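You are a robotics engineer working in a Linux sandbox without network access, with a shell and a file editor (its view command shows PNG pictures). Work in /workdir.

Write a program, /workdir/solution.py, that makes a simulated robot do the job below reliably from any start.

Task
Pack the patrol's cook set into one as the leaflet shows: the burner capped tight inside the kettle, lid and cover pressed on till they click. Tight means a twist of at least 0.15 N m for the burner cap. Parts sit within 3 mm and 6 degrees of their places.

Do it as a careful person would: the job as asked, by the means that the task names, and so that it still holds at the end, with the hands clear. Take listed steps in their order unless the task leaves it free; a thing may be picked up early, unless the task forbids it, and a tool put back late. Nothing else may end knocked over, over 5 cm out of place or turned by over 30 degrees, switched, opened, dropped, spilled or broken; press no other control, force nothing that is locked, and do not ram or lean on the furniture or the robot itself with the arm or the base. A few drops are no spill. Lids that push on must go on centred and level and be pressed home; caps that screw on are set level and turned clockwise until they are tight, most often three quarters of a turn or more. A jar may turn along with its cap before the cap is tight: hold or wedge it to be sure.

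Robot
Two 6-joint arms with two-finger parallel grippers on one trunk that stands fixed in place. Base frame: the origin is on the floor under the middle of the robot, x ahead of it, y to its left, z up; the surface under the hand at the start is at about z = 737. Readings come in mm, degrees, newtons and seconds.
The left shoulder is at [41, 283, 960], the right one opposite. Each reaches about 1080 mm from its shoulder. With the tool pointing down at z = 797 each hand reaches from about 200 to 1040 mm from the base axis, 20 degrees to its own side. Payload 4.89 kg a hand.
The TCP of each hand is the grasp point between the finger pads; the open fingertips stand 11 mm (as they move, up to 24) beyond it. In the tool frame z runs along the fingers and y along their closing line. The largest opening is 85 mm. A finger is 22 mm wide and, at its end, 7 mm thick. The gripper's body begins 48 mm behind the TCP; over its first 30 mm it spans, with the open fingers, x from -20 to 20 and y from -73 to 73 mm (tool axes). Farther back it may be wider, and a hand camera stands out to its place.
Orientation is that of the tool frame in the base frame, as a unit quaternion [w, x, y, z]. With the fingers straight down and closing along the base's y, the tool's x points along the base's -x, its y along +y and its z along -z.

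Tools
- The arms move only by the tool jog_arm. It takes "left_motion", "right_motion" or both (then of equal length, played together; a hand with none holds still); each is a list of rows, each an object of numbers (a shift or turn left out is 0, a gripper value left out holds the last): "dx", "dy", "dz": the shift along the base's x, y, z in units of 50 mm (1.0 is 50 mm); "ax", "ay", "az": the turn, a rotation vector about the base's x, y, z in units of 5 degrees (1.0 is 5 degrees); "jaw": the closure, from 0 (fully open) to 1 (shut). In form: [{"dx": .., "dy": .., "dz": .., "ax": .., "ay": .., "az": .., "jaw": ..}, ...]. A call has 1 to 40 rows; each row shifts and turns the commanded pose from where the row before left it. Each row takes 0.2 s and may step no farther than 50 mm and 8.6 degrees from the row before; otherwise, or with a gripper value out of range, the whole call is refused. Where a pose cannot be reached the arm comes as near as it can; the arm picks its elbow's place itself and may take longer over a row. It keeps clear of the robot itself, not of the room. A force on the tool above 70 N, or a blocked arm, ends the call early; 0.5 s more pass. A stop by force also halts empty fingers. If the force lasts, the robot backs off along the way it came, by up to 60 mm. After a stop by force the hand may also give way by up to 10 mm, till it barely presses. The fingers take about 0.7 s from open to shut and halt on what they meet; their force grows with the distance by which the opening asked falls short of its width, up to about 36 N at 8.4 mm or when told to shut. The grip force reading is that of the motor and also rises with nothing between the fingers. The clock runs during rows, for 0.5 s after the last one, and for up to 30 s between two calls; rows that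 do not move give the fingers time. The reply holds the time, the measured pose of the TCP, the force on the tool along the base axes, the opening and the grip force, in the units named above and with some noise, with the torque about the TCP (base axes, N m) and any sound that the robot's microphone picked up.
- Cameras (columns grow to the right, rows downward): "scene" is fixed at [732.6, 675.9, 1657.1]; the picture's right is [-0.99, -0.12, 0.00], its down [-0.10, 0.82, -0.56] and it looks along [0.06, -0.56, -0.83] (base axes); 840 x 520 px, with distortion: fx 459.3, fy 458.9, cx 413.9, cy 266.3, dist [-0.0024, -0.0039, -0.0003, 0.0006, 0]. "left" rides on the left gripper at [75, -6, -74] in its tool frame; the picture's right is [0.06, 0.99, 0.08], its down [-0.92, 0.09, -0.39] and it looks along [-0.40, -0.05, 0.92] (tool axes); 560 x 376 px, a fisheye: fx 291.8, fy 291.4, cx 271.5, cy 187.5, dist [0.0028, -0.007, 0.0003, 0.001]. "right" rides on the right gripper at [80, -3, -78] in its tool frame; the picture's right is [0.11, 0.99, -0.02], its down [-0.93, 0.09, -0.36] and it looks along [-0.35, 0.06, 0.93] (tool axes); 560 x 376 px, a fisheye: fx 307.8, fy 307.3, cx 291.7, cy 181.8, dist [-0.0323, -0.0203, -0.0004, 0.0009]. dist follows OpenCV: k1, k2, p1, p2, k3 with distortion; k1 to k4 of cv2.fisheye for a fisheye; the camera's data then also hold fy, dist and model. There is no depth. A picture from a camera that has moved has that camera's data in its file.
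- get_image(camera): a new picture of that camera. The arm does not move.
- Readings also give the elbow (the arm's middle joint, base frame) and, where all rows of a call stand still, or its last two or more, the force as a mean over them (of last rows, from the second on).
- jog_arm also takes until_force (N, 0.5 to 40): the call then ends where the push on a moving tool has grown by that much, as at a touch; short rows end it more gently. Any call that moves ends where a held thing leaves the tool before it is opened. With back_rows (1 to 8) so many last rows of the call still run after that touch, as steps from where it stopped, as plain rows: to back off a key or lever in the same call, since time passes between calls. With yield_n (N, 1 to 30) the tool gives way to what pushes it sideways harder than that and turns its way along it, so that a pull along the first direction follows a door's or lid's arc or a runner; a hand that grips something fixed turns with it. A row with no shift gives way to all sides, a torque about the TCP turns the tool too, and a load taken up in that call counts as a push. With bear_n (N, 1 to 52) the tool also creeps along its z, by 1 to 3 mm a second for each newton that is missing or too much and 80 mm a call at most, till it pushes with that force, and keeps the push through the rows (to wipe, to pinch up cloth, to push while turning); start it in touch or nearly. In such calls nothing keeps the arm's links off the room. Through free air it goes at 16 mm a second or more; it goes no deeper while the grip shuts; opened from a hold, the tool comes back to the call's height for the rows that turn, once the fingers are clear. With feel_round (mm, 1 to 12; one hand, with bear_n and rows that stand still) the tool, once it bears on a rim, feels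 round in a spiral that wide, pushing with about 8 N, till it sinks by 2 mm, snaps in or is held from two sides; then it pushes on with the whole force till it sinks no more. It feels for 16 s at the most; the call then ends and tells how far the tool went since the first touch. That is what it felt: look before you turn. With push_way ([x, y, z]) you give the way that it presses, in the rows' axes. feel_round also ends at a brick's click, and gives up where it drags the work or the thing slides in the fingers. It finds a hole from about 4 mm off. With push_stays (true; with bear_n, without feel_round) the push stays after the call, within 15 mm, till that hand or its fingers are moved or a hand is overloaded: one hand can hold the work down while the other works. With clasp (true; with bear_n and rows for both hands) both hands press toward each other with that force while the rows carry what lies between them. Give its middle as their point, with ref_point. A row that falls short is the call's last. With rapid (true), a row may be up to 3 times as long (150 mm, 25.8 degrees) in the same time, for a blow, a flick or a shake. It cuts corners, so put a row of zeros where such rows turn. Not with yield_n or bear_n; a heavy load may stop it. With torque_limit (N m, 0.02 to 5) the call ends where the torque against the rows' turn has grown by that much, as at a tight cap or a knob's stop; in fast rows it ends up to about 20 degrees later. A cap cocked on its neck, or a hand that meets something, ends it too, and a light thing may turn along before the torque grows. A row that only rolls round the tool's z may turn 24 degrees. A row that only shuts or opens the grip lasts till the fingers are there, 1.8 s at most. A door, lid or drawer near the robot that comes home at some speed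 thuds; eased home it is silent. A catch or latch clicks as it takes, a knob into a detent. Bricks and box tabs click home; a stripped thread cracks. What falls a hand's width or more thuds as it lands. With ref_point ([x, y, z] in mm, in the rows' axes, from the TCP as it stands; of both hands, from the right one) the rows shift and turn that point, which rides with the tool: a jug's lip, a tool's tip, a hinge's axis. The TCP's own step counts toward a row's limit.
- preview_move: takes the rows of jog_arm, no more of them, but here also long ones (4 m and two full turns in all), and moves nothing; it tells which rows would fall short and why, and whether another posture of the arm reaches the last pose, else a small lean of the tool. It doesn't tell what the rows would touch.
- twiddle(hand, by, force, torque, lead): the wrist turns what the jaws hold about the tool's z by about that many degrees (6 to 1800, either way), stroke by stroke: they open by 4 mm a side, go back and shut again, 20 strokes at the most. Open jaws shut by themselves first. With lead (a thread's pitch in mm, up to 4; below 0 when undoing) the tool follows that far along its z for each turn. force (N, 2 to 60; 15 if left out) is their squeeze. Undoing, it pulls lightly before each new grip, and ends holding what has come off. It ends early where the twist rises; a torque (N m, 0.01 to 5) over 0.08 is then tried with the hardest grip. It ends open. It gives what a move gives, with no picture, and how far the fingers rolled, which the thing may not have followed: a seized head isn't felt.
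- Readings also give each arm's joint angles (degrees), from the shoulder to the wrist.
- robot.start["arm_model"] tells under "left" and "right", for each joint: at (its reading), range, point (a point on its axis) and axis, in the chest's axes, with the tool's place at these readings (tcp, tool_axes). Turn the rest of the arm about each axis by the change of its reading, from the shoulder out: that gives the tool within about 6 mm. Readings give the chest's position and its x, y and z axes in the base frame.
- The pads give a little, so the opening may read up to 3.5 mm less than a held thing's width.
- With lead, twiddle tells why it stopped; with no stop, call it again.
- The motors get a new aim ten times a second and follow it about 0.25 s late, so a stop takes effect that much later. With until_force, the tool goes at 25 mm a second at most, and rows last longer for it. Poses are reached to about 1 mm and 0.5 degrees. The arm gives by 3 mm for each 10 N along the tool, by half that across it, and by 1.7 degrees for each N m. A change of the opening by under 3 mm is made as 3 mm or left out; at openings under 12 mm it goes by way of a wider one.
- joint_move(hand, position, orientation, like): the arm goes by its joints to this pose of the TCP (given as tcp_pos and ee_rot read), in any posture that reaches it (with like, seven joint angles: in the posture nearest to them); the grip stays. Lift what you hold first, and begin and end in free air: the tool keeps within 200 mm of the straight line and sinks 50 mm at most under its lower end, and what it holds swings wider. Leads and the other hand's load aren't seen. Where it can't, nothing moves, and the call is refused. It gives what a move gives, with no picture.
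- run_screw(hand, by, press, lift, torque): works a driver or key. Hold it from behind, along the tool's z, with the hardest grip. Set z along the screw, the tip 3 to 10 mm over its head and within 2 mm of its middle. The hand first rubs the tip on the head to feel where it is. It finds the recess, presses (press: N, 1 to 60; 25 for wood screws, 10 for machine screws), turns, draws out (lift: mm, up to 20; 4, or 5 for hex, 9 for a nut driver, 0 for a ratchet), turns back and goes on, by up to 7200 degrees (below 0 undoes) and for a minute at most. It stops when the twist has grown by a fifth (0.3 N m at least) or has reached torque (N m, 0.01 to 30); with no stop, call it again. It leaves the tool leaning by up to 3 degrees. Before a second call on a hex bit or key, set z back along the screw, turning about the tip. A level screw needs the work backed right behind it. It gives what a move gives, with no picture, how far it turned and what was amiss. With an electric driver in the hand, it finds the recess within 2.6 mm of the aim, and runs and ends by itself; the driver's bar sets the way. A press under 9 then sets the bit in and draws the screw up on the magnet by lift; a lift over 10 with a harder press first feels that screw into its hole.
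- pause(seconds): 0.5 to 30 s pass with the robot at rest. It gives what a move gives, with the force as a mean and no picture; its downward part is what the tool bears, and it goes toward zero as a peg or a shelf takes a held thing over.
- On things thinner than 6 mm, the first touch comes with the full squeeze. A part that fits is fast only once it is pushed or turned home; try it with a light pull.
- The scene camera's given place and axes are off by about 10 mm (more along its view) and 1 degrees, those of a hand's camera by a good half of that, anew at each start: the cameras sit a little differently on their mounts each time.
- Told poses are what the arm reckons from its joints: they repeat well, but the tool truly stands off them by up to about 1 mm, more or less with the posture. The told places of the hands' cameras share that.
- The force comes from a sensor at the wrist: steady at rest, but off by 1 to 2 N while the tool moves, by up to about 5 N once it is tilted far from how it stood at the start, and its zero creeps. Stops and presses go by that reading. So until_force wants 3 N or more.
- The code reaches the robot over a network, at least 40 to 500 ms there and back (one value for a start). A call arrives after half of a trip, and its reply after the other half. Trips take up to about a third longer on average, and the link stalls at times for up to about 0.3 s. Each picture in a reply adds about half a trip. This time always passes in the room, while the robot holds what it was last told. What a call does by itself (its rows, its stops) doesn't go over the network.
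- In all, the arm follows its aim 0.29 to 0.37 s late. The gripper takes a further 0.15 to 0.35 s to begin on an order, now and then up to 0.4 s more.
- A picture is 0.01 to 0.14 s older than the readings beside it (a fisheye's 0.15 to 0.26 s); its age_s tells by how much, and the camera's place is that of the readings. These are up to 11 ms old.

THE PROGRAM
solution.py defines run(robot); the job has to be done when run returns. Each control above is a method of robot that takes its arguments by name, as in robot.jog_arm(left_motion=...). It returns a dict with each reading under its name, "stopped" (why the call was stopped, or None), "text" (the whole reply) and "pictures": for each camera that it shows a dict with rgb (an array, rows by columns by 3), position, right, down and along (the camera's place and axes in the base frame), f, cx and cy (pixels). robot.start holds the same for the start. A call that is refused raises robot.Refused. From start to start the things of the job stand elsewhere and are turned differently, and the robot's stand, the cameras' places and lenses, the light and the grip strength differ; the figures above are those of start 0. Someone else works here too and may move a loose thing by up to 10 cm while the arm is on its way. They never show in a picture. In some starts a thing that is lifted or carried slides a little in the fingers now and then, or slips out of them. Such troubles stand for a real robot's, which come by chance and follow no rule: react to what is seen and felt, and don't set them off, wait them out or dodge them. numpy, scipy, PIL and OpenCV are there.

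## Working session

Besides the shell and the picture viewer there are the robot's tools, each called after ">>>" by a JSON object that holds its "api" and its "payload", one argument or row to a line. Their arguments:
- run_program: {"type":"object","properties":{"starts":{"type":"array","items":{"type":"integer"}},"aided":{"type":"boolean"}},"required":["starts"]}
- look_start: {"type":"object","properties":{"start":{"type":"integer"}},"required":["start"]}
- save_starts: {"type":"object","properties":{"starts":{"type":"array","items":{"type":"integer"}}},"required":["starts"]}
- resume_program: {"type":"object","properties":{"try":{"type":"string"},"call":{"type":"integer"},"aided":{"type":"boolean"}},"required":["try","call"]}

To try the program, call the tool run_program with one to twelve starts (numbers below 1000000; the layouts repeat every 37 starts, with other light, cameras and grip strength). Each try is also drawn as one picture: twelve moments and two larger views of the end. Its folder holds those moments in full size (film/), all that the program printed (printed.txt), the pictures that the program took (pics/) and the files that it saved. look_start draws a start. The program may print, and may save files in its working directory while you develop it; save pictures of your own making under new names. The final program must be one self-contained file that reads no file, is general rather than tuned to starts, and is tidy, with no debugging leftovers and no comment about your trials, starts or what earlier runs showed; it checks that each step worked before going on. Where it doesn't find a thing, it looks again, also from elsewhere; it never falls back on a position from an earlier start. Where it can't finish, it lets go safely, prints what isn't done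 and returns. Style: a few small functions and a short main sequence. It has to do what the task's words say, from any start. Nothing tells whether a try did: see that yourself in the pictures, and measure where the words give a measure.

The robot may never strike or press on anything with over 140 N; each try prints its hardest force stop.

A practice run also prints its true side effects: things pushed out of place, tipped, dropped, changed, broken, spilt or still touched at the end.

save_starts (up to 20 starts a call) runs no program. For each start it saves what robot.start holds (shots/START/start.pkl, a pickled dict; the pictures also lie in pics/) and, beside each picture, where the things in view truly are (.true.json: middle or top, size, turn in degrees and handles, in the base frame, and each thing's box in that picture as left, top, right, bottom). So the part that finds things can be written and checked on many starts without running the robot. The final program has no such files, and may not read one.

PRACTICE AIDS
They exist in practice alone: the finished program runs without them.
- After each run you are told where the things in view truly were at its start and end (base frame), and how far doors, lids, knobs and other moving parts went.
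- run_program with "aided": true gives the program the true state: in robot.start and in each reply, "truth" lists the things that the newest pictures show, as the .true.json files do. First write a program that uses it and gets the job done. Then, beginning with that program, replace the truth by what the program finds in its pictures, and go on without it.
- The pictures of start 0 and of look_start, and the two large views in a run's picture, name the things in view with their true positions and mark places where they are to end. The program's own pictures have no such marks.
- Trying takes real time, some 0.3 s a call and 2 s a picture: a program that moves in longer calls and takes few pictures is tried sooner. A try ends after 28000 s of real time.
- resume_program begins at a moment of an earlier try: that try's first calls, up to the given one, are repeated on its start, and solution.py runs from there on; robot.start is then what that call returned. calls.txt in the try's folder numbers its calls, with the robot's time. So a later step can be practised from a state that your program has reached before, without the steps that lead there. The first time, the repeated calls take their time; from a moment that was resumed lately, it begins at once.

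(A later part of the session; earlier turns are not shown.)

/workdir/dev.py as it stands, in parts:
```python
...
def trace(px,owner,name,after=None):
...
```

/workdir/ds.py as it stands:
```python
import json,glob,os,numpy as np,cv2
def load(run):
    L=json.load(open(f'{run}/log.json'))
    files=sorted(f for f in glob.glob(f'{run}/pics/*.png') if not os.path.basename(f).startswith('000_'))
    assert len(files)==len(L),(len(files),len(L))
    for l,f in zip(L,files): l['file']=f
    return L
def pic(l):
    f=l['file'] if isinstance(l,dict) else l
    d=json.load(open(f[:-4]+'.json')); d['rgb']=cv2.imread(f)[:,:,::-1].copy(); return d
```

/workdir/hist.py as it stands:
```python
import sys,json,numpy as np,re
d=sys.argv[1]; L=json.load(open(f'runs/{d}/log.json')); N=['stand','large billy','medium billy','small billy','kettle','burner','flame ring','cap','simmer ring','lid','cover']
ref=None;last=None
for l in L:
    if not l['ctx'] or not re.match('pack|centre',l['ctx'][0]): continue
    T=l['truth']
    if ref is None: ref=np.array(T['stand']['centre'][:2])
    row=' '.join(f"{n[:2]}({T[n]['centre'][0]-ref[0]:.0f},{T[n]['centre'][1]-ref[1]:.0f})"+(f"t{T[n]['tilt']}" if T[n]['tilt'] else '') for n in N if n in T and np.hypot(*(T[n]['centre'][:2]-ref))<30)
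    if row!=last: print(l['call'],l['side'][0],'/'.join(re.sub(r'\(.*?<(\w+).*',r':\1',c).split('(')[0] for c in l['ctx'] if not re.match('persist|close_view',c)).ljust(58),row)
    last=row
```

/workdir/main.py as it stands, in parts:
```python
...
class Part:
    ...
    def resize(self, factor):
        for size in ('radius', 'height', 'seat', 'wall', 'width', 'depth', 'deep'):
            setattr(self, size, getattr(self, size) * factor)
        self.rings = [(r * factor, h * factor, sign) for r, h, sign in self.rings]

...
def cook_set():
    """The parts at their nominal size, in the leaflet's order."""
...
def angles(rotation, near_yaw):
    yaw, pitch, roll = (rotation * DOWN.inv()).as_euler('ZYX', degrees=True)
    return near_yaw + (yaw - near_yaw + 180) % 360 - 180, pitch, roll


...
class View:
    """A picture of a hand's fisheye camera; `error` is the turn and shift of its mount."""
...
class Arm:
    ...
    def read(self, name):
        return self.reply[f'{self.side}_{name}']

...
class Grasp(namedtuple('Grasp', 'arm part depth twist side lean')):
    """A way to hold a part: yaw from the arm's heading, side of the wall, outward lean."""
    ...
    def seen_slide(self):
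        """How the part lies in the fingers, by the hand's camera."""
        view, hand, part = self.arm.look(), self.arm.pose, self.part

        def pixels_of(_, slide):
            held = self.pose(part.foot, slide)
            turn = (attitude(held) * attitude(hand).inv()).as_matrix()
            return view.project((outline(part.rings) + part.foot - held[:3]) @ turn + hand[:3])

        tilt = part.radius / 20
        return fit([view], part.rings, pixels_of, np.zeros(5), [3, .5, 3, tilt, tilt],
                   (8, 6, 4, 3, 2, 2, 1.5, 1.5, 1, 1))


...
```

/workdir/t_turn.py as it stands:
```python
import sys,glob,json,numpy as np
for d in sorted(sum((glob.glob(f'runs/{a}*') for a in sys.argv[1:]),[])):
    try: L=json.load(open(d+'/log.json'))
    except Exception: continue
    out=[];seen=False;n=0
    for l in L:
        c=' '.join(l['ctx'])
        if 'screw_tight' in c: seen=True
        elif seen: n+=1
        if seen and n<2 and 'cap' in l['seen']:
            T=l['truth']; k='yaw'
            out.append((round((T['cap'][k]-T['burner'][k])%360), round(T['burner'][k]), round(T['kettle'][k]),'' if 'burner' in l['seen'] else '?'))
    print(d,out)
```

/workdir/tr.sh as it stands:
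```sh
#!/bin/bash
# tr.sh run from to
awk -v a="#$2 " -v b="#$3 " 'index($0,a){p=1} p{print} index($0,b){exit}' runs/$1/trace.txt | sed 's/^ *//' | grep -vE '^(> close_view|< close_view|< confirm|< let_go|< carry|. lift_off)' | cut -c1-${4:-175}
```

```bash
cd /workdir && python3 summ.py 021 | grep -vE "STACK|^[a-z]+ (in|out) " ; python3 t_turn.py 021; python3 hist.py 021_start124 | tail -32 | cut -c1-170
```

```text
== runs/021_start116 nudges ['kettle', 'kettle'] reloc ['simmer', 'stand', 'cover']
    TRUE  large[1,0] medium[2,-1] small[0,-1] kettle[1,-1] burner[3,-2] flame[3,-3] cap[3,-2] simmer[3,-3] lid[1,-1]
    taps [] screw ['0.94', '-0.56', '-2.36', '-2.56'] [('0.07', None), ('0.07', None), ('0.07', '11'), ('0.26', '7')]
    heard [('#410', 'snap', '14.7'), ('#471', 'snap', '0.3')]
     kettle: the fingers met something; trying again
     small billy: the fingers met something; trying again
== runs/021_start119 nudges ['medium', 'small', 'kettle', 'kettle', 'kettle', 'kettle', 'cap', 'lid'] reloc ['burner', 'stand', 'flame']
    TRUE  large[1,0] medium[0,0] small[1,0] kettle[1,0] burner[0,-1] flame[0,0] cap[0,-1] simmer[0,0] lid[1,0]
    taps [] screw ['0.65', '-0.95', '-2.55', '-2.25', '-2.35', '-2.75'] [('0.07', None), ('0.07', None), ('0.07', '2'), ('0.26', None), ('0.07', '2'), ('0.21', '3')]
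    heard [('#518', 'snap', '28.1'), ('#572', 'snap', '13.5')]
     large billy: stopped in row 5 (left hand): the held thing left the tool; the commanded pose is now the measured one; trying 
     kettle: the fingers met something; trying again
== runs/021_start120 nudges ['kettle'] reloc ['medium', 'stand', 'simmer', 'cover']
    TRUE  large[0,-1] medium[1,-1] small[-1,1] kettle[0,0] burner[1,0] flame[1,0] cap[1,0] simmer[1,1] lid[0,0]
    taps [] screw ['0.93', '-0.97', '-2.57', '-3.17'] [('0.07', None), ('0.07', None), ('0.07', '10'), ('0.26', '7')]
    heard [('#379', 'snap', '7.1'), ('#429', 'snap', '21.9')]
== runs/021_start122 nudges ['kettle', 'burner', 'kettle', 'cap', 'cap', 'lid'] reloc ['flame', 'stand']
    TRUE  large[0,0] medium[-1,0] small[0,1] kettle[0,1] burner[-1,0] flame[-1,1] cap[-1,0] simmer[-2,0] lid[0,1]
    taps [] screw ['0.25', '-1.45', '-3.15'] [('0.07', None), ('0.07', '40'), ('0.26', '7')]
    heard [('#418', 'snap', '8.0'), ('#479', 'snap', '7.6')]
== runs/021_start123 nudges ['large', 'kettle', 'kettle', 'burner', 'kettle', 'cap', 'lid'] reloc []
    TRUE  large[0,-1] medium[1,0] small[1,1] kettle[-1,0] burner[-1,0] flame[-2,0] cap[-1,0] simmer[-1,0] lid[-1,0]
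    taps [('cap', 2)] screw ['1.43', '-0.27', '-2.27', '-2.87'] [('0.07', None), ('0.07', None), ('0.07', '18'), ('0.26', '4')]
    heard [('#482', 'snap', '13.6'), ('#542', 'snap', '14.3')]
     kettle: the fingers met something; trying again
     burner: stopped in row 6 (left hand): the held thing left the tool; the commanded pose is now the measured one; trying again
     burner: the burner was not where it had been; trying again
== runs/021_start124 nudges ['medium', 'burner', 'kettle', 'kettle', 'kettle', 'kettle', 'kettle', 'kettle', 'kettle', 'cap'] reloc []
    TRUE  large[1,0] medium[1,-2] small[1,0] kettle[0,0] burner[0,0] flame[-1,0] cap[0,0] simmer[0,0] lid[0,0]
    taps [('burner', 15), ('burner', 15)] screw ['0.79', '-0.81', '-2.51'] [('0.07', None), ('0.07', '40'), ('0.26', '7')]
    heard [('#571', 'snap', '24.6'), ('#601', 'snap', '7.9')]
     burner: it came to rest 3 mm off its height; trying again
     small billy: the fingers met something; trying again
     kettle: the fingers met something; trying again
runs/021_start116 [(110, 130, 66, ''), (158, 124, 64, ''), (204, 119, 62, ''), (129, 120, 62, ''), (113, 114, 59, '')]
runs/021_start119 [(54, -136, 64, ''), (97, -138, 63, ''), (152, -151, 63, ''), (150, -151, 63, ''), (134, 146, 59, ''), (133, 146, 59, ''), (133, 143, 59, '')]
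runs/021_start120 [(99, 135, -167, ''), (143, 132, -168, ''), (186, 130, -169, ''), (115, 135, -169, ''), (99, 132, -170, '')]
runs/021_start122 [(201, -35, 30, ''), (245, -38, 29, ''), (290, -40, 28, ''), (273, -45, 28, '')]
runs/021_start123 [(176, 60, 78, ''), (218, 59, 78, ''), (261, 58, 77, ''), (128, 61, 77, ''), (119, 59, 76, '')]
runs/021_start124 [(328, -147, 90, ''), (13, -151, 89, ''), (62, -152, 88, ''), (44, -157, 86, '')]
103 r pack/transfer:medium/lower:medium/seen_slide:medium        st(0,0) la(0,0) me(0,1)
113 r pack/confirm:medium                                        st(0,0) la(0,0) me(1,1)
126 r centre/confirm:stand                                       st(0,0) la(0,0) me(0,0)
137 r pack/transfer:small/lower:small/seen_slide:small           st(0,0) la(0,0) me(0,0) sm(0,0)
161 r pack/transfer:kettle/lower:kettle/seen_slide:kettle        st(0,0) la(0,0) me(0,0) sm(0,0) ke(1,1)
166 r pack/confirm:kettle                                        st(0,0) la(0,0) me(0,0) sm(0,0) ke(0,1)
181 l pack/transfer:burner/lower:burner/seen_slide:burner        st(0,0) la(0,0) me(0,0) sm(0,0) ke(0,1) bu(1,1)
255 l pack/transfer:burner/lower:burner/seen_slide:burner        st(0,0) la(1,0) me(0,0) sm(0,0) ke(3,0)
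334 l pack/transfer:burner/lower:burner/seen_slide:burner        st(0,0) la(1,0) me(0,0) sm(0,0) ke(3,0) bu(3,0)
357 l centre/confirm:stand                                       st(0,0) la(1,0) me(0,0) sm(0,0) ke(3,0) bu(0,0)
375 l pack/transfer:flame/lower:flame/seen_slide:flame           st(0,0) la(1,0) me(0,0) sm(0,0) ke(3,0) bu(0,0) fl(1,1)t1
385 l pack/confirm:flame                                         st(0,0) la(1,0) me(0,0) sm(0,0) ke(3,0) bu(0,0) fl(0,0)
396 l pack/transfer:cap/lower:cap/seen_slide:cap                 st(0,0) la(1,0) me(0,0) sm(0,0) ke(3,0) bu(0,0) fl(0,0) ca(0,0)
402 l pack/screw_tight:cap/lay_fingers_on:cap/confirm:cap        st(0,0) la(1,0) me(1,0) sm(0,0) ke(3,0) bu(0,0) fl(0,0) ca(0,0)
412 l pack/screw_tight:cap/lay_fingers_on:cap/confirm:cap        st(0,0) la(1,0) me(1,0) sm(0,0) ke(3,0) bu(0,-1) fl(0,-1) ca(0,-1)
423 l pack/screw_tight:cap/lay_fingers_on:cap/confirm:cap        st(0,0) la(1,0) me(1,-1) sm(1,-1) ke(3,-1) bu(1,-2) fl(1,-2) ca(1,-2)
432 l pack/confirm:cap                                           st(0,0) la(1,0) me(1,-1) sm(1,-2) ke(4,-3) bu(3,-2) fl(3,-1) ca(3,-2)
445 l centre/confirm:stand                                       st(0,0) la(1,0) me(2,-1) sm(1,-2) ke(4,-3) bu(3,-2) fl(3,-1) ca(3,-2)
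456 l centre/confirm:stand                                       st(0,0) la(1,0) me(1,-1) sm(1,1) ke(2,1) bu(2,2) fl(2,2) ca(2,2)
473 l centre/confirm:stand                                       st(0,0) la(1,0) me(1,-1) sm(0,0) ke(2,0) bu(1,2) fl(1,2) ca(1,2)
491 l centre/confirm:stand                                       st(0,0) la(1,0) me(1,-1) sm(1,0) ke(2,0) bu(0,2) fl(0,2) ca(0,2)
500 l centre/confirm:stand                                       st(0,0) la(1,0) me(1,-1) sm(1,0) ke(2,0) bu(2,0) fl(1,1) ca(2,0)
510 l centre/confirm:stand                                       st(0,0) la(1,0) me(1,-1) sm(1,0) ke(2,0) bu(2,0) fl(1,0) ca(2,0)
521 l centre/confirm:stand                                       st(0,0) la(1,0) me(1,-1) sm(1,0) ke(2,0) bu(0,0) fl(-1,1) ca(0,0)
532 l pack/transfer:simmer/lower:simmer/seen_slide:simmer        st(0,0) la(1,0) me(1,-1) sm(1,0) ke(2,0) bu(0,0) fl(-1,1) ca(0,0) si(0,0)
543 l pack/sits_home:simmer/lay_fingers_on:simmer/confirm:simmer st(0,0) la(1,0) me(1,-1) sm(1,0) ke(2,0) bu(0,0) fl(-1,1) ca(0,0) si(0,1)
549 l pack/confirm:kettle                                        st(0,0) la(1,0) me(1,-1) sm(1,0) ke(2,0) bu(0,0) fl(-1,1) ca(0,0) si(1,0)
560 l pack/transfer:lid/lower:lid/seen_slide:lid                 st(0,0) la(1,0) me(1,-1) sm(1,0) ke(2,0) bu(0,0) fl(-1,1) ca(0,0) si(1,0) li(1,0)
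565 l pack/press_home:lid/lay_fingers_on:lid/confirm:lid         st(0,0) la(1,0) me(1,-1) sm(1,0) ke(1,1) bu(0,0) fl(-1,1) ca(0,0) si(0,1) li(1,1)
575 l pack/confirm:lid                                           st(0,0) la(1,0) me(1,-2) sm(1,0) ke(0,0) bu(0,0) fl(-1,0) ca(0,0) si(0,0) li(0,0)
590 l pack/transfer:cover/lower:cover/seen_slide:cover           st(0,0) la(1,0) me(1,-2) sm(1,0) ke(0,0) bu(0,0) fl(-1,0) ca(0,0) si(0,0) li(0,0) co(0,1)
598 l pack/press_home:cover/lay_fingers_on:cover/confirm:cover   st(0,1) la(1,0) me(1,-1) sm(1,0) ke(0,0) bu(0,0) fl(-1,0) ca(0,0) si(0,0) li(0,0) co(0,1)
```

```bash
cd /workdir && python3 hist.py 021_start116 | tail -12 | cut -c1-170; ./tr.sh 021_start124 171 190 190; ./tr.sh 021_start124 253 260 190
```

```text
276 l pack/screw_tight:cap/lay_fingers_on:cap/confirm:cap        st(0,0) la(1,0) me(1,0) sm(1,0) ke(1,0) bu(0,-1) fl(1,-2) ca(0,-1)
286 l pack/screw_tight:cap/lay_fingers_on:cap/confirm:cap        st(0,0) la(1,0) me(1,0) sm(1,0) ke(1,0) bu(1,-1) fl(1,-2) ca(1,-1)
296 l pack/screw_tight:cap/lay_fingers_on:cap/confirm:cap        st(0,0) la(1,0) me(2,0) sm(1,-1) ke(2,-1) bu(2,-1) fl(2,-1) ca(2,-1)
309 l pack/confirm:cap                                           st(0,0) la(1,0) me(2,-1) sm(2,-1) ke(3,-2) bu(4,-2) fl(4,-2) ca(4,-2)
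341 l centre/confirm:stand                                       st(0,0) la(1,0) me(2,-1) sm(1,0) ke(1,0) bu(1,-1) fl(2,-1) ca(1,-1)
365 l pack/transfer:simmer/lower:simmer/seen_slide:simmer        st(0,0) la(1,0) me(2,-1) sm(1,0) ke(1,0) bu(1,-1) fl(2,-1) ca(1,-1) si(2,-1)
372 l pack/sits_home:simmer/lay_fingers_on:simmer/confirm:simmer st(0,0) la(1,0) me(2,-1) sm(1,0) ke(0,0) bu(3,-2) fl(3,-2) ca(3,-2) si(4,-2)
391 l pack/transfer:lid/lower:lid/seen_slide:lid                 st(0,0) la(1,0) me(2,-1) sm(1,0) ke(0,0) bu(3,-2) fl(3,-2) ca(3,-2) si(4,-2) li(1,0)
401 l pack/press_home:lid/lay_fingers_on:lid/confirm:lid         st(0,0) la(1,0) me(2,-1) sm(1,0) ke(1,0) bu(3,-2) fl(3,-2) ca(3,-2) si(4,-2) li(1,-1)
414 l pack/confirm:lid                                           st(0,0) la(1,0) me(2,-1) sm(0,-1) ke(1,-1) bu(3,-2) fl(3,-3) ca(3,-2) si(3,-3) li(1,-1)
455 r pack/transfer:cover/lower:cover/seen_slide:cover           st(0,0) la(1,0) me(2,-1) sm(0,-1) ke(1,-1) bu(3,-2) fl(3,-3) ca(3,-2) si(3,-3) li(1,-1) co(1,-1)
464 r pack/press_home:cover/lay_fingers_on:cover/confirm:cover   st(1,0) la(1,0) me(2,-1) sm(1,-1) ke(1,-1) bu(3,-2) fl(3,-3) ca(3,-2) si(4,-3) li(1,-1) co(1,0)
#171 picture 52 left
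> locate(<kettle [708.2, 146.3, 764.3]>, 8)
< locate [[708.1, 146.38],0.74] ERR [1.1, -0.6] tilt 0 z [765.0, 823.0]
> confirm(left, <burner [576.1, 27.5, 749.2]>)
#172 403.0s L 9 [-118.8, -139.0, -23.3, -3.9, -11.8, -13.4] [85.0]  -> [639.7, -7.6, 854.4] F [0.3, 0.5, 0.6] Tz 0.0 gap 85.2  
#173 picture 53 left
> locate(<burner [576.1, 27.5, 749.2]>, 8)
< locate [[575.7, 28.13],0.56] ERR [0.7, 0.1] tilt 0 z [749.0, 774.0]
> transfer(Grasp(left,<burner [575.7, 28.1, 749.2]>,6.87,0,-1,0), [708.1, 146.38, 768.09], 0)
> grip(Grasp(left,<burner [575.7, 28.1, 749.2]>,6.87,0,-1,0))
#174 405.6s L 7 [-63.9, 35.8, -51.9, -1.7, -3.5, -0.1] [53.2]  -> [575.9, 28.5, 802.9] F [0.2, -0.1, 0.4] Tz 0.01 gap 53.3  
#175 407.0s L 3 [-0.1, -0.2, -0.2, 0.0, -0.1, -0.1]   -> [575.8, 28.5, 803.0] F [0.3, 0.2, 0.0] Tz 0.01 gap 53.3  
#176 picture 54 left
> locate(<burner [575.7, 28.1, 749.2]>, 12)
< locate [[575.37, 28.44],0.51] ERR [0.4, 0.4] tilt 0 z [749.0, 774.0]
#177 409.4s L 6 [-0.0, -0.2, -14.1, 0.0, -0.1, -0.1]  {'until_force': 3.5} -> [575.9, 28.2, 789.2] F [0.0, -0.3, 1.0] Tz 0.01 gap 53.3  
#178 411.6s L 4 [0, 0, 0, 0, 0, 0] [0.0]  -> [576.0, 28.2, 789.4] F [0.4, -0.4, 1.6] Tz 0.02 gap 40.0  
< grip  
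> seen_slide(Grasp(left,<burner [575.7, 28.1, 749.2]>,6.87,0,-1,0))
#179 picture 55 left
< seen_slide [-2.09, 0.01, 2.74, -1.62, 0.82] true [576.0, 29.0, 762.0] tilt 0 z [749.0, 774.0]
> carry(Grasp(left,<burner [575.7, 28.1, 749.2]>,6.87,0,-1,0), [708.1, 146.38, 768.09])
#180 416.9s L 20 [132.3, 118.2, 37.7, 0.1, 0.2, 13.5]   -> [708.3, 146.8, 826.0] F [-0.2, 0.7, -0.4] Tz 0.02 gap 40.0  
> lower(Grasp(left,<burner [575.7, 28.1, 749.2]>,6.87,0,-1,0), [708.1, 146.38, 768.09], [-2.09, 0.01, 2.74, -1.62, 0.82], 0)
> seen_slide(Grasp(left,<burner [575.7, 28.1, 749.2]>,6.87,0,-1,0))
#181 picture 56 left
< seen_slide [0.58, 0.04, 0.17, 0.13, -0.47] true [708.0, 147.0, 799.0] tilt 0 z [786.0, 811.0]
#182 418.6s L 3 [2.8, -1.5, 0.0, 1.9, 0.9, 0.0]   -> [710.8, 144.6, 826.5] F [-0.3, 0.2, -0.5] Tz 0.01 gap 40.0  
#183 420.1s L 3 [0.1, 0.3, -0.1, 0.0, -0.0, 0.0]   -> [711.0, 144.5, 825.2] F [-0.2, 0.1, -0.2] Tz 0.0 gap 40.0  
#184 421.6s L 3 [0.0, 0.3, 0.6, 0.0, -0.0, 0.0]   -> [710.8, 145.7, 826.5] F [-0.1, -0.4, -0.2] Tz -0.01 gap 40.0  
#185 423.0s L 3 [0.1, -0.3, -0.1, 0.0, -0.0, 0.0]   -> [710.8, 145.7, 826.5] F [-0.2, 0.1, -0.2] Tz 0.0 gap 40.0  
#186 424.5s L 3 [0.1, -0.3, -0.1, 0.0, -0.0, 0.0]   -> [710.8, 144.5, 826.4] F [0.4, 0.4, 0.0] Tz 0.01 gap 40.0  
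#187 427.4s L 15 [0.1, 0.3, -26.4, 0.0, -0.0, 0.0]  {'until_force': 3.5} -> [710.9, 144.6, 808.8] F [1.2, -0.2, 1.4] Tz 0.02 gap 40.0 STOP stopped in row 11 (left hand): the force on the too
#188 428.9s L 3 [0.0, 0.0, 5.0, 0.0, 0.0, 0.0]   -> [710.8, 144.5, 813.7] F [0.4, -0.2, -0.1] Tz 0.0 gap 40.0  
#189 430.4s L 3 [1.4, 0.6, 0.0, 0.0, 0.0, 0.1]   -> [712.6, 145.0, 813.4] F [0.4, 0.4, 0.0] Tz 0.0 gap 40.0  
#190 431.9s L 3 [-0.2, 0.1, 0.2, 0.0, -0.0, 0.0]   -> [712.6, 145.1, 813.5] F [0.6, 0.0, 0.0] Tz 0.0 gap 40.0  
#253 530.5s L 4 [0, 0, 0, 0, 0, 0] [0.0]  -> [713.9, 143.9, 813.2] F [0.6, 0.0, -1.1] Tz -0.01 gap 40.0  
> carry(Grasp(left,<burner [575.7, 28.1, 749.2]>,6.87,0,-1,0), [575.7, 28.13, 749.2], margin=35)
#254 535.8s L 22 [-138.1, -115.7, 14.3, -1.8, -1.0, -13.4]   -> [575.1, 28.6, 827.9] F [0.3, -0.2, 0.8] Tz 0.01 gap 40.0  
> lower(Grasp(left,<burner [575.7, 28.1, 749.2]>,6.87,0,-1,0), [575.7, 28.13, 749.2], [-2.09, 0.01, 2.74, -1.62, 0.82])
> seen_slide(Grasp(left,<burner [575.7, 28.1, 749.2]>,6.87,0,-1,0))
#255 picture 57 left
< seen_slide [0.06, 0.05, 0.93, 0.48, -1.35] true [575.0, 29.0, 800.0] tilt 0 z [788.0, 813.0]
#256 537.6s L 3 [2.6, -2.2, 0.0, 2.9, 1.2, 0.0]   -> [577.7, 26.5, 828.0] F [0.0, -0.3, -0.4] Tz 0.0 gap 40.0  
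#257 539.0s L 3 [0.2, -0.2, -0.1, -0.1, 0.1, 0.0]   -> [577.7, 26.5, 828.0] F [-0.4, -0.3, -0.4] Tz 0.0 gap 40.0  
#258 540.5s L 3 [0.2, -0.2, -0.1, -0.1, 0.2, -0.0]   -> [578.3, 26.3, 827.7] F [0.1, 0.4, -0.2] Tz 0.01 gap 40.0  
#259 545.2s L 23 [-0.1, -0.1, -46.0, 0.1, -0.0, -0.0]  {'until_force': 3.5} -> [578.5, 26.3, 790.0] F [0.3, -0.2, 0.4] Tz 0.0 gap 39.7 STOP stopped in row 20 (left hand): the force on the to
#260 546.6s L 3 [0.0, 0.0, 5.0, 0.0, 0.0, 0.0]   -> [578.5, 26.2, 794.8] F [0.5, -0.3, -0.5] Tz 0.0 gap 39.7  
```

```bash
cd /workdir && ./tr.sh 021_start124 491 512 150 | grep -v "^> locate"
```

```text
#491 picture 87 left
< locate [[707.68, 146.07],0.61] ERR [0.7, 0.1] tilt 0 z [749.0, 797.0]
< locate [[709.56, 146.16],0.76] ERR [0.6, 0.2] tilt 0 z [765.0, 823.0]
< locate [[709.56, 146.16],0.76] ERR [0.6, 0.2] tilt 0 z [765.0, 823.0]
> choose_grasp(<kettle [709.6, 146.2, 764.3]>, 7.85, -40)
< choose_grasp Grasp(left,<kettle [709.6, 146.2, 764.3]>,7.85,-40,-1,0) 
> nudge(Grasp(left,<kettle [709.6, 146.2, 764.3]>,7.85,-40,-1,0), [707.68, 146.07], [707.68, 146.07])
> grip(Grasp(left,<kettle [709.6, 146.2, 764.3]>,7.85,-40,-1,0))
#492 994.1s L 11 [-85.0, -10.9, -58.3, -8.0, -12.8, -39.9] [13.0]  -> [674.8, 118.8, 853.8] F [0.8, -0.3, 0.2] Tz -0.01 gap 13.3  
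#493 996.5s L 7 [0.0, 0.1, -15.1, 0.0, 0.0, -0.0]  {'until_force': 3.5} -> [674.8, 118.7, 837.8] F [0.1, -0.5, 0.0] Tz 0.0 gap 13.3  
#494 998.0s L 3 [0.0, 0.2, 0.3, 0.0, 0.0, -0.0]   -> [674.8, 118.7, 837.9] F [-0.3, -0.3, 0.6] Tz -0.01 gap 13.3  
#495 1000.4s L 4 [0, 0, 0, 0, 0, 0] [0.0]  -> [674.8, 118.7, 837.8] F [-0.2, -0.2, 0.2] Tz -0.01 gap 4.0  
< grip  
#496 1001.9s L 3 [-1.9, 0.1, 1.0, 0.0, 0.0, -0.1]   -> [672.9, 119.0, 838.4] F [0.4, -0.6, 0.6] Tz -0.02 gap 4.0  
> let_go(left, 10.85)
#497 1003.8s L 4 [0, 0, 0, 0, 0, 0] [13.0]  -> [673.1, 119.3, 839.4] F [0.4, -0.8, 0.4] Tz -0.01 gap 12.7  
#498 1005.6s L 5 [0.0, 0.0, 10.9, 0.0, 0.0, 0.0]   -> [673.2, 119.2, 850.0] F [0.6, -0.3, -0.2] Tz -0.03 gap 12.7  
< nudge  
> confirm(left, <stand [707.7, 146.1, 749.2]>, <kettle [707.7, 146.1, 764.3]>, <kettle [707.7, 146.1, 764.3]>)
#499 1008.7s L 11 [86.9, 11.2, 61.9, 8.0, 12.6, 39.9] [85.0]  -> [759.9, 130.9, 911.8] F [-0.2, -0.4, 0.5] Tz -0.03 gap 85.2  
#500 picture 88 left
< locate [[707.7, 146.07],0.67] ERR [0.7, 0.1] tilt 0 z [749.0, 797.0]
< locate [[709.45, 146.29],0.77] ERR [0.4, 0.3] tilt 0 z [765.0, 823.0]
< locate [[709.45, 146.29],0.76] ERR [0.5, 0.3] tilt 0 z [765.0, 823.0]
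> choose_grasp(<kettle [709.5, 146.3, 764.3]>, 7.85, 80)
< choose_grasp Grasp(left,<kettle [709.5, 146.3, 764.3]>,7.85,80,1,0) 
> nudge(Grasp(left,<kettle [709.5, 146.3, 764.3]>,7.85,80,1,0), [707.7, 146.07], [707.7, 146.07])
> grip(Grasp(left,<kettle [709.5, 146.3, 764.3]>,7.85,80,1,0))
#501 1014.2s L 16 [-91.4, 32.2, -58.5, 6.6, -12.4, 80.1] [13.0]  -> [668.5, 162.8, 853.2] F [1.0, -0.5, 0.8] Tz 0.0 gap 13.6  
#502 1016.2s L 6 [0.0, -0.0, -14.8, -0.0, 0.0, 0.1]  {'until_force': 3.5} -> [668.4, 162.9, 838.6] F [0.7, -0.8, 0.1] Tz -0.01 gap 13.6  
#503 1018.7s L 4 [0, 0, 0, 0, 0, 0] [0.0]  -> [668.3, 162.9, 838.5] F [0.8, -1.0, 0.4] Tz -0.01 gap 4.0  
< grip  
#504 1020.2s L 3 [-1.6, -0.3, 0.6, -0.0, 0.1, 0.1]   -> [667.4, 162.7, 838.4] F [0.9, 0.0, 0.1] Tz 0.01 gap 4.0  
#505 1021.6s L 3 [-0.3, -0.1, 0.4, -0.0, -0.1, -0.0]   -> [666.4, 162.9, 839.1] F [0.7, -0.2, -0.2] Tz -0.01 gap 4.0  
#506 1023.1s L 3 [0.2, -0.2, 0.0, 0.0, -0.2, 0.1]   -> [667.0, 162.3, 839.2] F [0.5, -0.2, -0.4] Tz -0.02 gap 4.0  
> let_go(left, 10.85)
#507 1025.2s L 4 [0, 0, 0, 0, 0, 0] [13.0]  -> [667.0, 162.3, 839.3] F [0.5, -0.1, 0.0] Tz -0.01 gap 12.7  
#508 1027.1s L 5 [0.0, 0.0, 10.9, 0.0, 0.0, 0.0]   -> [667.0, 162.0, 850.2] F [1.2, -0.3, -0.2] Tz -0.03 gap 12.7  
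< nudge  
> confirm(left, <stand [707.7, 146.1, 749.2]>, <kettle [707.7, 146.1, 764.3]>, <kettle [707.7, 146.1, 764.3]>)
#509 1031.1s L 16 [93.0, -31.9, 61.6, -6.7, 12.4, -80.2] [85.0]  -> [759.9, 129.5, 911.6] F [0.1, -0.2, -0.1] Tz -0.02 gap 85.2  
#510 picture 89 left
< locate [[707.72, 145.86],0.65] ERR [0.7, -0.1] tilt 0 z [749.0, 797.0]
< locate [[709.49, 146.11],0.77] ERR [0.5, 0.1] tilt 0 z [765.0, 823.0]
< locate [[709.49, 146.11],0.76] ERR [0.5, 0.1] tilt 0 z [765.0, 823.0]
< persist  
< centre  STACK large[0.8, 0.3] medium[0.7, 0.1] small[0.8, 0.1] kettle[1.8, 0.2] burner[-1.6, 0.1] flame[-1.7, 0.4] cap[1.7, -1.7]
TRUE  large[1.0, 0.0] medium[1.0, -1.0] small[1.0, 0.0] kettle[2.0, 0.0] burner[2.0, 0.0] flame[1.0, 0.0] cap[2.0, 0.0]
> centre(cap)
> persist(<cap [709.4, 144.2, 785.9]>)
> confirm(left, <stand [707.7, 145.9, 749.2]>, <cap [709.4, 144.2, 785.9]>, <cap [709.4, 144.2, 785.9]>)
#511 1033.3s L 5 [0.1, 0.2, 0.1, 0.1, -0.1, -0.1] [85.0]  -> [761.0, 129.7, 911.6] F [-0.5, -0.3, -0.9] Tz -0.02 gap 85.2  
#512 picture 90 left
```

```bash
cd /workdir && cat > t_slide.py <<'E'
import sys,re,glob,json,numpy as np,collections, main as m
from scipy.spatial.transform import Rotation as R
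from ds import load,pic
np.set_printoptions(precision=1,suppress=True,linewidth=200)
class A:
    heading=m.Arm.heading
    def look(s): return s.v
E=collections.defaultdict(list)
for d in sorted(sum((glob.glob(f'runs/{a}*') for a in sys.argv[1:]),[])):
    try: L=load(d)
    except Exception as e: continue
    for l in L:
        if not l['ctx'] or not l['ctx'][-1].startswith('seen_slide'): continue
        g=re.search(r'Grasp\((\w+),<([a-z ]+) (\[.*?\])>,([\d.]+),(-?\d+),(-?\d+),(\d+)',l['ctx'][-1])
        p={q.name:q for q in m.cook_set()}[g[2]]; p.resize(l['cal']['scale']); p.foot=np.array(eval(g[3]))
        a=A(); a.sign=1 if g[1]=='left' else -1; a.base=np.array([41,283*a.sign,960.]); a.v=m.View(pic(l),np.array(l['cal']['err']))
        rot=R.from_quat(np.roll(l['rot'],-1)); a.pose=np.r_[l['tcp'],m.angles(rot,a.heading(np.array(l['tcp'])))]
        s=m.Grasp(a,p,float(g[4]),int(g[5]),int(g[6]),int(g[7])).seen_slide()
        t=l['truth'][g[2]]; rel=rot.inv().apply(np.array(t['centre'])-l['tcp'])
        if 'lower' not in l['ctx'][-2]: s0,rel0=s,rel; continue
        ds,dr=s-s0,rel-rel0; n=np.linalg.norm(ds*[1,1,.5,p.radius/57,p.radius/57]); E[g[2]].append(np.r_[ds])
        if n>1.3 or np.abs(dr).max()>1.6 or t['tilt']>1: print(d[5:],g[2].ljust(12),'lean',g[7],'seen',ds,'%.1f'%n,'true',dr,t['tilt'],'' if g[2] in l['seen'] else '?')
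for k,v in E.items(): print(k.ljust(12),len(v),'mean',np.mean(v,0),'sd',np.std(v,0))
E
python3 t_slide.py 018 019 021; cat t_wall.py | head -40
```

```text
018_start113 small billy  lean 0 seen [ 0.1  0.1  0.  -4.   0.1] 4.5 true [-0.1  1.7  4.4] 4 
018_start113 lid          lean 0 seen [ 0.1  0.5 -1.2 -3.3  1.5] 3.0 true [ 0.8  1.1 -1.7] 4 
018_start114 stand        lean 0 seen [ 0.1 -0.   0.5 -0.9  0. ] 1.3 true [-0.1  0.4  2.5] 1 
018_start114 large billy  lean 0 seen [ 0.1 -0.1  1.   4.6 -0.5] 6.2 true [ 0.5 -2.7  6.4] 5 
018_start115 stand        lean 0 seen [-0.3  0.1  0.5 -1.9 -0.1] 2.9 true [-0.8  0.2  3.6] 2 
018_start115 kettle       lean 0 seen [-0.7  0.3  0.9  1.   0.5] 1.5 true [ 0.4 -1.1  2. ] 1 
018_start116 stand        lean 0 seen [ 0.4 -0.   0.1 -0.7  0.2] 1.1 true [-0.6 -0.   1.9] 1 
018_start116 large billy  lean 0 seen [-0.6 -0.4 -0.9  0.5  0.6] 1.3 true [-0.6  0.5 -0. ] 0 
019_start116 stand        lean 0 seen [ 0.9 -0.  -0.4 -0.7  0.3] 1.4 true [0.1 0.  1.3] 1 
019_start118 cap          lean 0 seen [-1.3  0.2  0.2  0.3  1.4] 1.5 true [-0.2  0.  -0.3] 0 
019_start119 stand        lean 0 seen [ 0.1 -0.4 -0.3  1.7  0.3] 2.5 true [-0.   0.1  2.5] 2 
019_start119 large billy  lean 0 seen [ 0.1  0.1 -0.3 -3.1  0.1] 4.0 true [0.  1.5 3.8] 3 
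019_start119 small billy  lean 0 seen [0.2 0.  0.  2.1 0.1] 2.3 true [ 0.1 -0.9  1.8] 2 
019_start120 medium billy lean 26 seen [ 0.1  0.1 -0.1 -0.1  0. ] 0.2 true [0.1 0.3 0.8] 2 
019_start120 burner       lean 0 seen [ 1.2 -0.2 -2.9 -0.6  1.7] 2.0 true [-0.6  0.7  0.2] 1 
019_start121 large billy  lean 0 seen [ 0.3  0.1  0.6 -1.3 -0. ] 1.8 true [-0.2  1.5  1.6] 1 
021_start116 stand        lean 0 seen [ 0.6 -0.1 -0.5 -0.9  0. ] 1.4 true [ 0.2 -0.3  1.4] 1 
021_start119 stand        lean 0 seen [ 0.2 -0.2 -0.2  1.7  0.3] 2.5 true [ 0.8 -0.3  2.8] 2 
021_start119 large billy  lean 0 seen [-0.3  0.1  0.3 -3.3  0.7] 4.4 true [0.2 2.2 3.9] 4 
021_start119 small billy  lean 0 seen [ 0.3 -0.3 -0.   2.8  0. ] 3.2 true [ 0.2 -1.3  2.1] 2 
021_start119 lid          lean 0 seen [ 0.4 -0.2 -0.2  2.4  0. ] 2.0 true [ 0.6 -0.7  0.2] 3 
021_start122 stand        lean 0 seen [ 0.2  0.1 -0.2 -1.   0.4] 1.5 true [0.7 0.4 1.7] 2 
021_start122 large billy  lean 0 seen [ 0.  -0.2 -0.7  3.5  0.5] 4.6 true [ 0.5 -1.1  3.7] 4 
021_start122 medium billy lean 0 seen [-0.6 -0.   0.3  3.5  0.4] 4.3 true [-0.7 -1.   5. ] 4 
021_start123 kettle       lean 0 seen [-1.1 -0.4  3.3  1.8 -0.7] 2.9 true [-1.  -1.6  4.8] 2 
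021_start124 burner       lean 0 seen [ 2.4  0.1 -2.3  1.8 -1.2] 2.8 true [-0.2 -0.7 -0.4] 0 
021_start124 burner       lean 0 seen [ 1.8  0.1 -1.5  2.  -2.1] 2.3 true [-0.1 -0.4  0.5] 0 
stand        14 mean [ 0.3 -0.  -0.1 -0.1  0.1] sd [0.3 0.1 0.4 1.  0.2]
large billy  17 mean [-0.1 -0.1  0.   0.2  0.1] sd [0.3 0.2 0.5 1.8 0.3]
medium billy 18 mean [-0.  -0.1 -0.1  0.4  0. ] sd [0.3 0.1 0.3 0.8 0.1]
small billy  16 mean [ 0.  -0.  -0.1  0.3  0. ] sd [0.2 0.2 0.3 1.4 0.1]
kettle       16 mean [-0.  -0.1  0.3  0.3 -0. ] sd [0.4 0.2 0.9 0.5 0.2]
burner       24 mean [ 0.3  0.1 -0.5  0.2  0.1] sd [0.7 0.2 0.8 0.6 0.8]
flame ring   18 mean [ 0.1 -0.  -0.2 -0.  -0.1] sd [0.4 0.2 0.4 0.1 0.2]
cap          16 mean [-0.2  0.1 -0.2  0.1  0.4] sd [0.6 0.2 0.4 0.3 0.8]
simmer ring  16 mean [-0.   0.1 -0.  -0.1  0. ] sd [0.3 0.1 0.3 0.3 0.3]
lid          13 mean [ 0.1  0.1 -0.1 -0.2  0.1] sd [0.2 0.2 0.4 1.1 0.4]
cover        15 mean [ 0.  -0.1 -0.1 -0.   0. ] sd [0.3 0.2 0.2 0.2 0.2]
import sys,re,glob,json,collections,numpy as np
from scipy.spatial.transform import Rotation as R
np.set_printoptions(precision=2,suppress=True,linewidth=200)
E=collections.defaultdict(list)
for d in sorted(sum((glob.glob(f'runs/{a}*') for a in sys.argv[1:]),[])):
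    T=open(d+'/trace.txt').read().split('\n'); M={m['call']:m for m in json.load(open(d+'/moves.json'))}
    sc=float(re.findall(r'scale ([\d.]+)','\n'.join(T))[-1]); cur=None
    for i,l in enumerate(T):
        m=re.search(r'> (transfer|nudge)\(Grasp\((\w+),<([a-z ]+) \[.*?\]>,[\d.]+,(-?\d+),(-?\d),(\d+)\), (\[.*?\])',l)
        if m: cur=m; hand=None
        if cur and '<!' in l: cur=None
        if cur and '> let_go' in l and hand is None: hand=M[int(re.search(r'#(\d+)',T[i+1])[1])]
        if cur and hand and '> locate(<'+cur[3] in l:
            side=[x for x in T[:i] if 'picture' in x][-1].split()[-1]
            if side==cur[2] and cur[6]=='0':
                p=np.array(eval(re.search(r'locate \[(\[.*?\])',T[i+1])[1])); r=R.from_quat(np.roll(hand['rot'],-1))
                rel=r.inv().apply(np.r_[p-hand['tcp'][:2],-18]); tg=p-np.array(eval(cur[7]))[:2]
                E[cur[3],cur[1]].append([rel[0],-rel[1]*int(cur[5])/sc,np.hypot(*tg)])
            cur=None
for k in sorted(E):
    e=np.array(E[k]); print(str(k).ljust(30),len(e),'mean',e.mean(0),'std',e.std(0),'max off %.1f'%e[:,2].max(), e[:,1] if len(e)<7 else '')
```

```bash
cd /workdir && sed -i 's/np.zeros(5), \[3, .5, 3, tilt, tilt\],/np.zeros(5), [.3, .5, 3, tilt, tilt],/' main.py && python3 t_slide.py 018 019 021 | grep -vE "^0.*(billy|stand)"; python3 t_wall.py 019 021
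```

```text
018_start113 lid          lean 0 seen [ 0.   0.5 -1.1 -3.2  1.3] 2.9 true [ 0.8  1.1 -1.7] 4 
018_start115 kettle       lean 0 seen [-0.4  0.3  0.6  1.1  0.4] 1.4 true [ 0.4 -1.1  2. ] 1 
021_start119 lid          lean 0 seen [ 0.3 -0.2 -0.1  2.4 -0.1] 2.0 true [ 0.6 -0.7  0.2] 3 
021_start120 cover        lean 34 seen [ 0.3 -0.3  0.5 -0.8 -0.2] 1.3 true [-0.4  0.7 -0.6] 0 
021_start123 kettle       lean 0 seen [-0.5 -0.7  2.5  2.1 -0.1] 2.7 true [-1.  -1.6  4.8] 2 
stand        14 mean [ 0.1 -0.1 -0.  -0.1 -0. ] sd [0.1 0.1 0.4 1.  0.4]
large billy  17 mean [-0.1 -0.1  0.   0.3  0.1] sd [0.2 0.2 0.5 1.8 0.3]
medium billy 18 mean [-0.  -0.1 -0.1  0.4  0. ] sd [0.2 0.1 0.3 0.8 0.1]
small billy  16 mean [ 0.  -0.  -0.   0.3  0. ] sd [0.1 0.2 0.3 1.3 0.1]
kettle       16 mean [-0.  -0.1  0.3  0.3 -0. ] sd [0.2 0.3 0.7 0.5 0.2]
burner       24 mean [ 0.   0.1 -0.3  0.   0.2] sd [0.1 0.2 0.5 0.3 0.5]
flame ring   18 mean [ 0.   0.  -0.1 -0.  -0.1] sd [0.1 0.2 0.3 0.1 0.3]
cap          16 mean [-0.   0.1 -0.4  0.1  0.4] sd [0.1 0.2 0.3 0.2 0.9]
simmer ring  16 mean [ 0.   0.1 -0.1 -0.1 -0. ] sd [0.1 0.1 0.3 0.3 0.5]
lid          13 mean [ 0.   0.1 -0.1 -0.2  0.1] sd [0.2 0.2 0.3 1.1 0.4]
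cover        15 mean [ 0.  -0.1 -0.  -0.1  0. ] sd [0.2 0.2 0.3 0.2 0.2]
('burner', 'nudge')            9 mean [0.15 0.3  0.64] std [0.33 0.44 0.48] max off 1.7 
('burner', 'transfer')         12 mean [0.05 0.2  0.6 ] std [0.4  0.4  0.28] max off 0.9 
('cap', 'nudge')               5 mean [-0.1   0.62  0.91] std [0.26 0.48 0.4 ] max off 1.6 [0.68 1.43 0.72 0.08 0.18]
('cap', 'transfer')            11 mean [0.15 0.24 0.54] std [0.34 0.24 0.26] max off 1.2 
('cover', 'transfer')          9 mean [0.3  0.17 0.61] std [0.59 0.42 0.31] max off 1.1 
('flame ring', 'transfer')     11 mean [0.04 0.17 0.42] std [0.31 0.27 0.19] max off 0.7 
('kettle', 'nudge')            17 mean [-0.6  45.24  1.56] std [0.78 0.62 1.35] max off 4.8 
('kettle', 'transfer')         12 mean [-0.37 45.08  0.86] std [0.72 0.46 0.58] max off 2.0 
('large billy', 'nudge')       2 mean [ 0.38 74.75  0.79] std [0.78 0.02 0.28] max off 1.1 [74.78 74.73]
('large billy', 'transfer')    12 mean [-0.38 75.09  0.69] std [0.58 0.32 0.34] max off 1.3 
('lid', 'nudge')               5 mean [0.29 0.55 0.95] std [0.45 0.25 0.32] max off 1.3 [0.75 0.53 0.5  0.84 0.12]
('lid', 'transfer')            9 mean [0.38 0.52 0.79] std [0.44 0.2  0.25] max off 1.1 
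('medium billy', 'nudge')      2 mean [-0.79 68.96  0.7 ] std [0.26 0.12 0.21] max off 0.9 [68.84 69.08]
('medium billy', 'transfer')   12 mean [-0.45 69.2   0.71] std [0.45 0.22 0.41] max off 1.4 
('simmer ring', 'transfer')    9 mean [-0.28  0.61  1.22] std [0.8  0.76 0.96] max off 3.2 
('small billy', 'nudge')       2 mean [-0.69 63.37  0.81] std [0.03 0.03 0.19] max off 1.0 [63.4  63.34]
('small billy', 'transfer')    12 mean [-0.47 63.22  0.7 ] std [0.37 0.25 0.41] max off 1.6 
('stand', 'transfer')          5 mean [ 0.22 80.6   0.87] std [0.92 0.44 0.26] max off 1.2 [80.96 81.08 80.33 80.75 79.88]
```

```bash
cd /workdir && cat > t_scr.py <<'E'
import sys,re,glob,json,numpy as np, main as m
from scipy.spatial.transform import Rotation as R
np.set_printoptions(precision=1,suppress=True,linewidth=200,sign=' ')
rows=[]
for d in sorted(sum((glob.glob(f'runs/{a}*') for a in sys.argv[1:]),[])):
    T=open(d+'/trace.txt').read(); M={x['call']:x for x in json.load(open(d+'/moves.json'))}; L=json.load(open(d+'/log.json'))
    c=[int(x) for x in re.findall(r"#(\d+) [^\n]*torque_limit': 0.[12]",T)]
    if not c: continue
    c=c[0]; sg=1 if M[c]['side']=='left' else -1; p=np.array(M[c]['tcp']); x,y=p[:2]-[41,283*sg]; h=np.arctan2(y,x)+sg*np.arcsin(133/np.hypot(x,y))
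    F=np.array([[np.cos(h),np.sin(h)],[-np.sin(h)*sg,np.cos(h)*sg]])
    ax=lambda k: F@np.degrees(R.from_quat(np.roll(M[k]['rot'],-1)).apply([0,0,1])[:2])
    ps=lambda k: F@(np.array(M[k]['tcp'])-M[c-2]['tcp'])[:2]
    S=[l for l in L if 'screw_tight' in ' '.join(l['ctx'])]; a=S[0]['truth']; b=[l for l in L if l['call']<c][-1]['truth']; e=[l for l in L if l['call']>c][0]['truth']
    N=['medium billy','small billy','kettle','cap']
    sh=lambda a,b: np.array([F@(np.array(b[n]['centre'])-a[n]['centre'])[:2] for n in N]).ravel()
    print(d[5:],M[c]['side'][0],'tilt',ax(c-1)-ax(c-2),'pos',ps(c-1),ps(c),ps(c+1),'soft',sh(a,b),'hard',sh(b,e)); rows.append(np.r_[sh(a,b),sh(b,e)])
print(np.mean(rows,0).reshape(2,-1)); print(np.std(rows,0).reshape(2,-1))
E
python3 t_scr.py 018 019 021
```

```text
018_start113 l tilt [ 0.7 -0.4] pos [-0.3  0.3] [ 0.8  0.1] [ 0.8 -0.1] soft [ 0.   0.  -0.5 -1.3 -0.5 -1.3 -0.1 -2.2] hard [ 0.   0.   0.9  0.4  1.3 -0.5  1.3 -0.5]
018_start114 r tilt [ 0.8 -0. ] pos [-0.5 -0.9] [ 0.4 -0.9] [ 0.3 -0.9] soft [ 0.   0.   0.8  1.2  1.   0.2  3.7  1.9] hard [ 1.   0.2  1.   0.2  1.7  1.4  0.2 -1. ]
018_start115 r tilt [ 1.1  0.1] pos [-0.9 -0.1] [ 0.4  0.1] [ 0.4  0.3] soft [ 0.   0.   0.   0.   0.2 -1.   0.2 -1. ] hard [ 0.   0.   1.   0.2  0.   0.   1.   0.2]
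019_start116 l tilt [ 0.8 -0.3] pos [ 0.3  0.3] [ 1.3 -0.5] [ 1.9 -0.8] soft [ 0.   0.   0.2 -1.   1.2 -0.8  0.2 -1. ] hard [ 0.2 -1.   1.2 -0.8  1.3 -1.8  2.1 -0.6]
019_start117 l tilt [ 0.8 -0.1] pos [-0.2  0.3] [ 1.4  0. ] [ 1.5  0.1] soft [ 0.   0.   0.   0.  -1.  -0.2 -1.  -0.2] hard [ 0.   0.   0.   0.   1.   0.2  2.   0.3]
019_start118 l tilt [ 1.  -0.2] pos [-0.5 -0.4] [-0.1 -0.1] [ 0.  -0.1] soft [ 0.   0.  -1.  -0.3  0.3 -1.  -1.  -0.3] hard [ 0.   0.   1.   0.3  0.   0.   1.3 -0.6]
019_start120 l tilt [ 0.7 -0.1] pos [ 0.3  0.3] [ 1.1  0.1] [ 1.4  0.1] soft [ 0.   0.   0.   0.   1.   0.2 -0.2  1. ] hard [ 1.   0.2  1.   0.2  1.2 -0.8  2.2 -0.6]
019_start121 l tilt [ 1.   0.1] pos [-0.5 -0.2] [ 0.1  0.3] [ 0.4  0.3] soft [ 0.  0.  0.  0.  0.  0.  0.  0.] hard [ 0.9  0.3  0.9  0.3  0.   0.   0.9  0.3]
021_start116 l tilt [ 0.8 -0.2] pos [ 0.5 -0.4] [ 1.4 -0.4] [ 1.8 -0.2] soft [ 1.   0.2  1.2 -0.8  2.1 -0.6  1.   0.2] hard [ 0.2 -1.   1.   0.2  1.2 -0.8  2.1 -0.6]
021_start119 l tilt [ 1.2 -0.5] pos [-0.8  0.9] [-0.7 -0.1] [-1.2  0.3] soft [ 0.9  0.3  0.   0.   0.9  0.3  0.9  0.3] hard [-0.9 -0.3  0.   0.  -0.6 -1.3 -0.3  0.9]
021_start120 l tilt [ 1.1 -0.3] pos [-0.3  0.4] [ 1.5  0.3] [ 1.4  0.3] soft [ 0.  0.  0.  0.  0.  0.  0.  0.] hard [ 1.2 -0.8  0.2 -1.   1.   0.2  2.2 -0.6]
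021_start122 l tilt [ 1.1 -0.2] pos [-0.1  0.1] [ 0.9 -0.2] [ 0.9 -0.3] soft [-0.2  1.   0.   0.  -0.4  2.  -0.6  2.9] hard [ 1.2 -0.8  1.   0.2  1.   0.2  1.2 -0.8]
021_start123 r tilt [ 0.8 -0.2] pos [-0.2 -1.1] [ 1.5 -0.4] [ 1.5 -0.3] soft [ 0.   0.   0.   0.   0.   0.   1.   0.2] hard [ 1.   0.2  0.8  1.1  1.8  1.3  2.1 -0.7]
021_start124 l tilt [ 1.1 -0.1] pos [-0.2  0.9] [ 0.1 -0.3] [ 1.  -0.2] soft [ 0. -1.  1. -1.  0. -1.  1. -2.] hard [ 0.  0.  0. -1.  1. -2.  2.  0.]
[[ 0.1  0.   0.1 -0.2  0.3 -0.2  0.4 -0. ]
 [ 0.4 -0.2  0.7  0.   0.8 -0.3  1.4 -0.3]]
[[ 0.3  0.4  0.5  0.6  0.8  0.8  1.1  1.3]
 [ 0.6  0.5  0.4  0.6  0.7  1.   0.8  0.5]]
```

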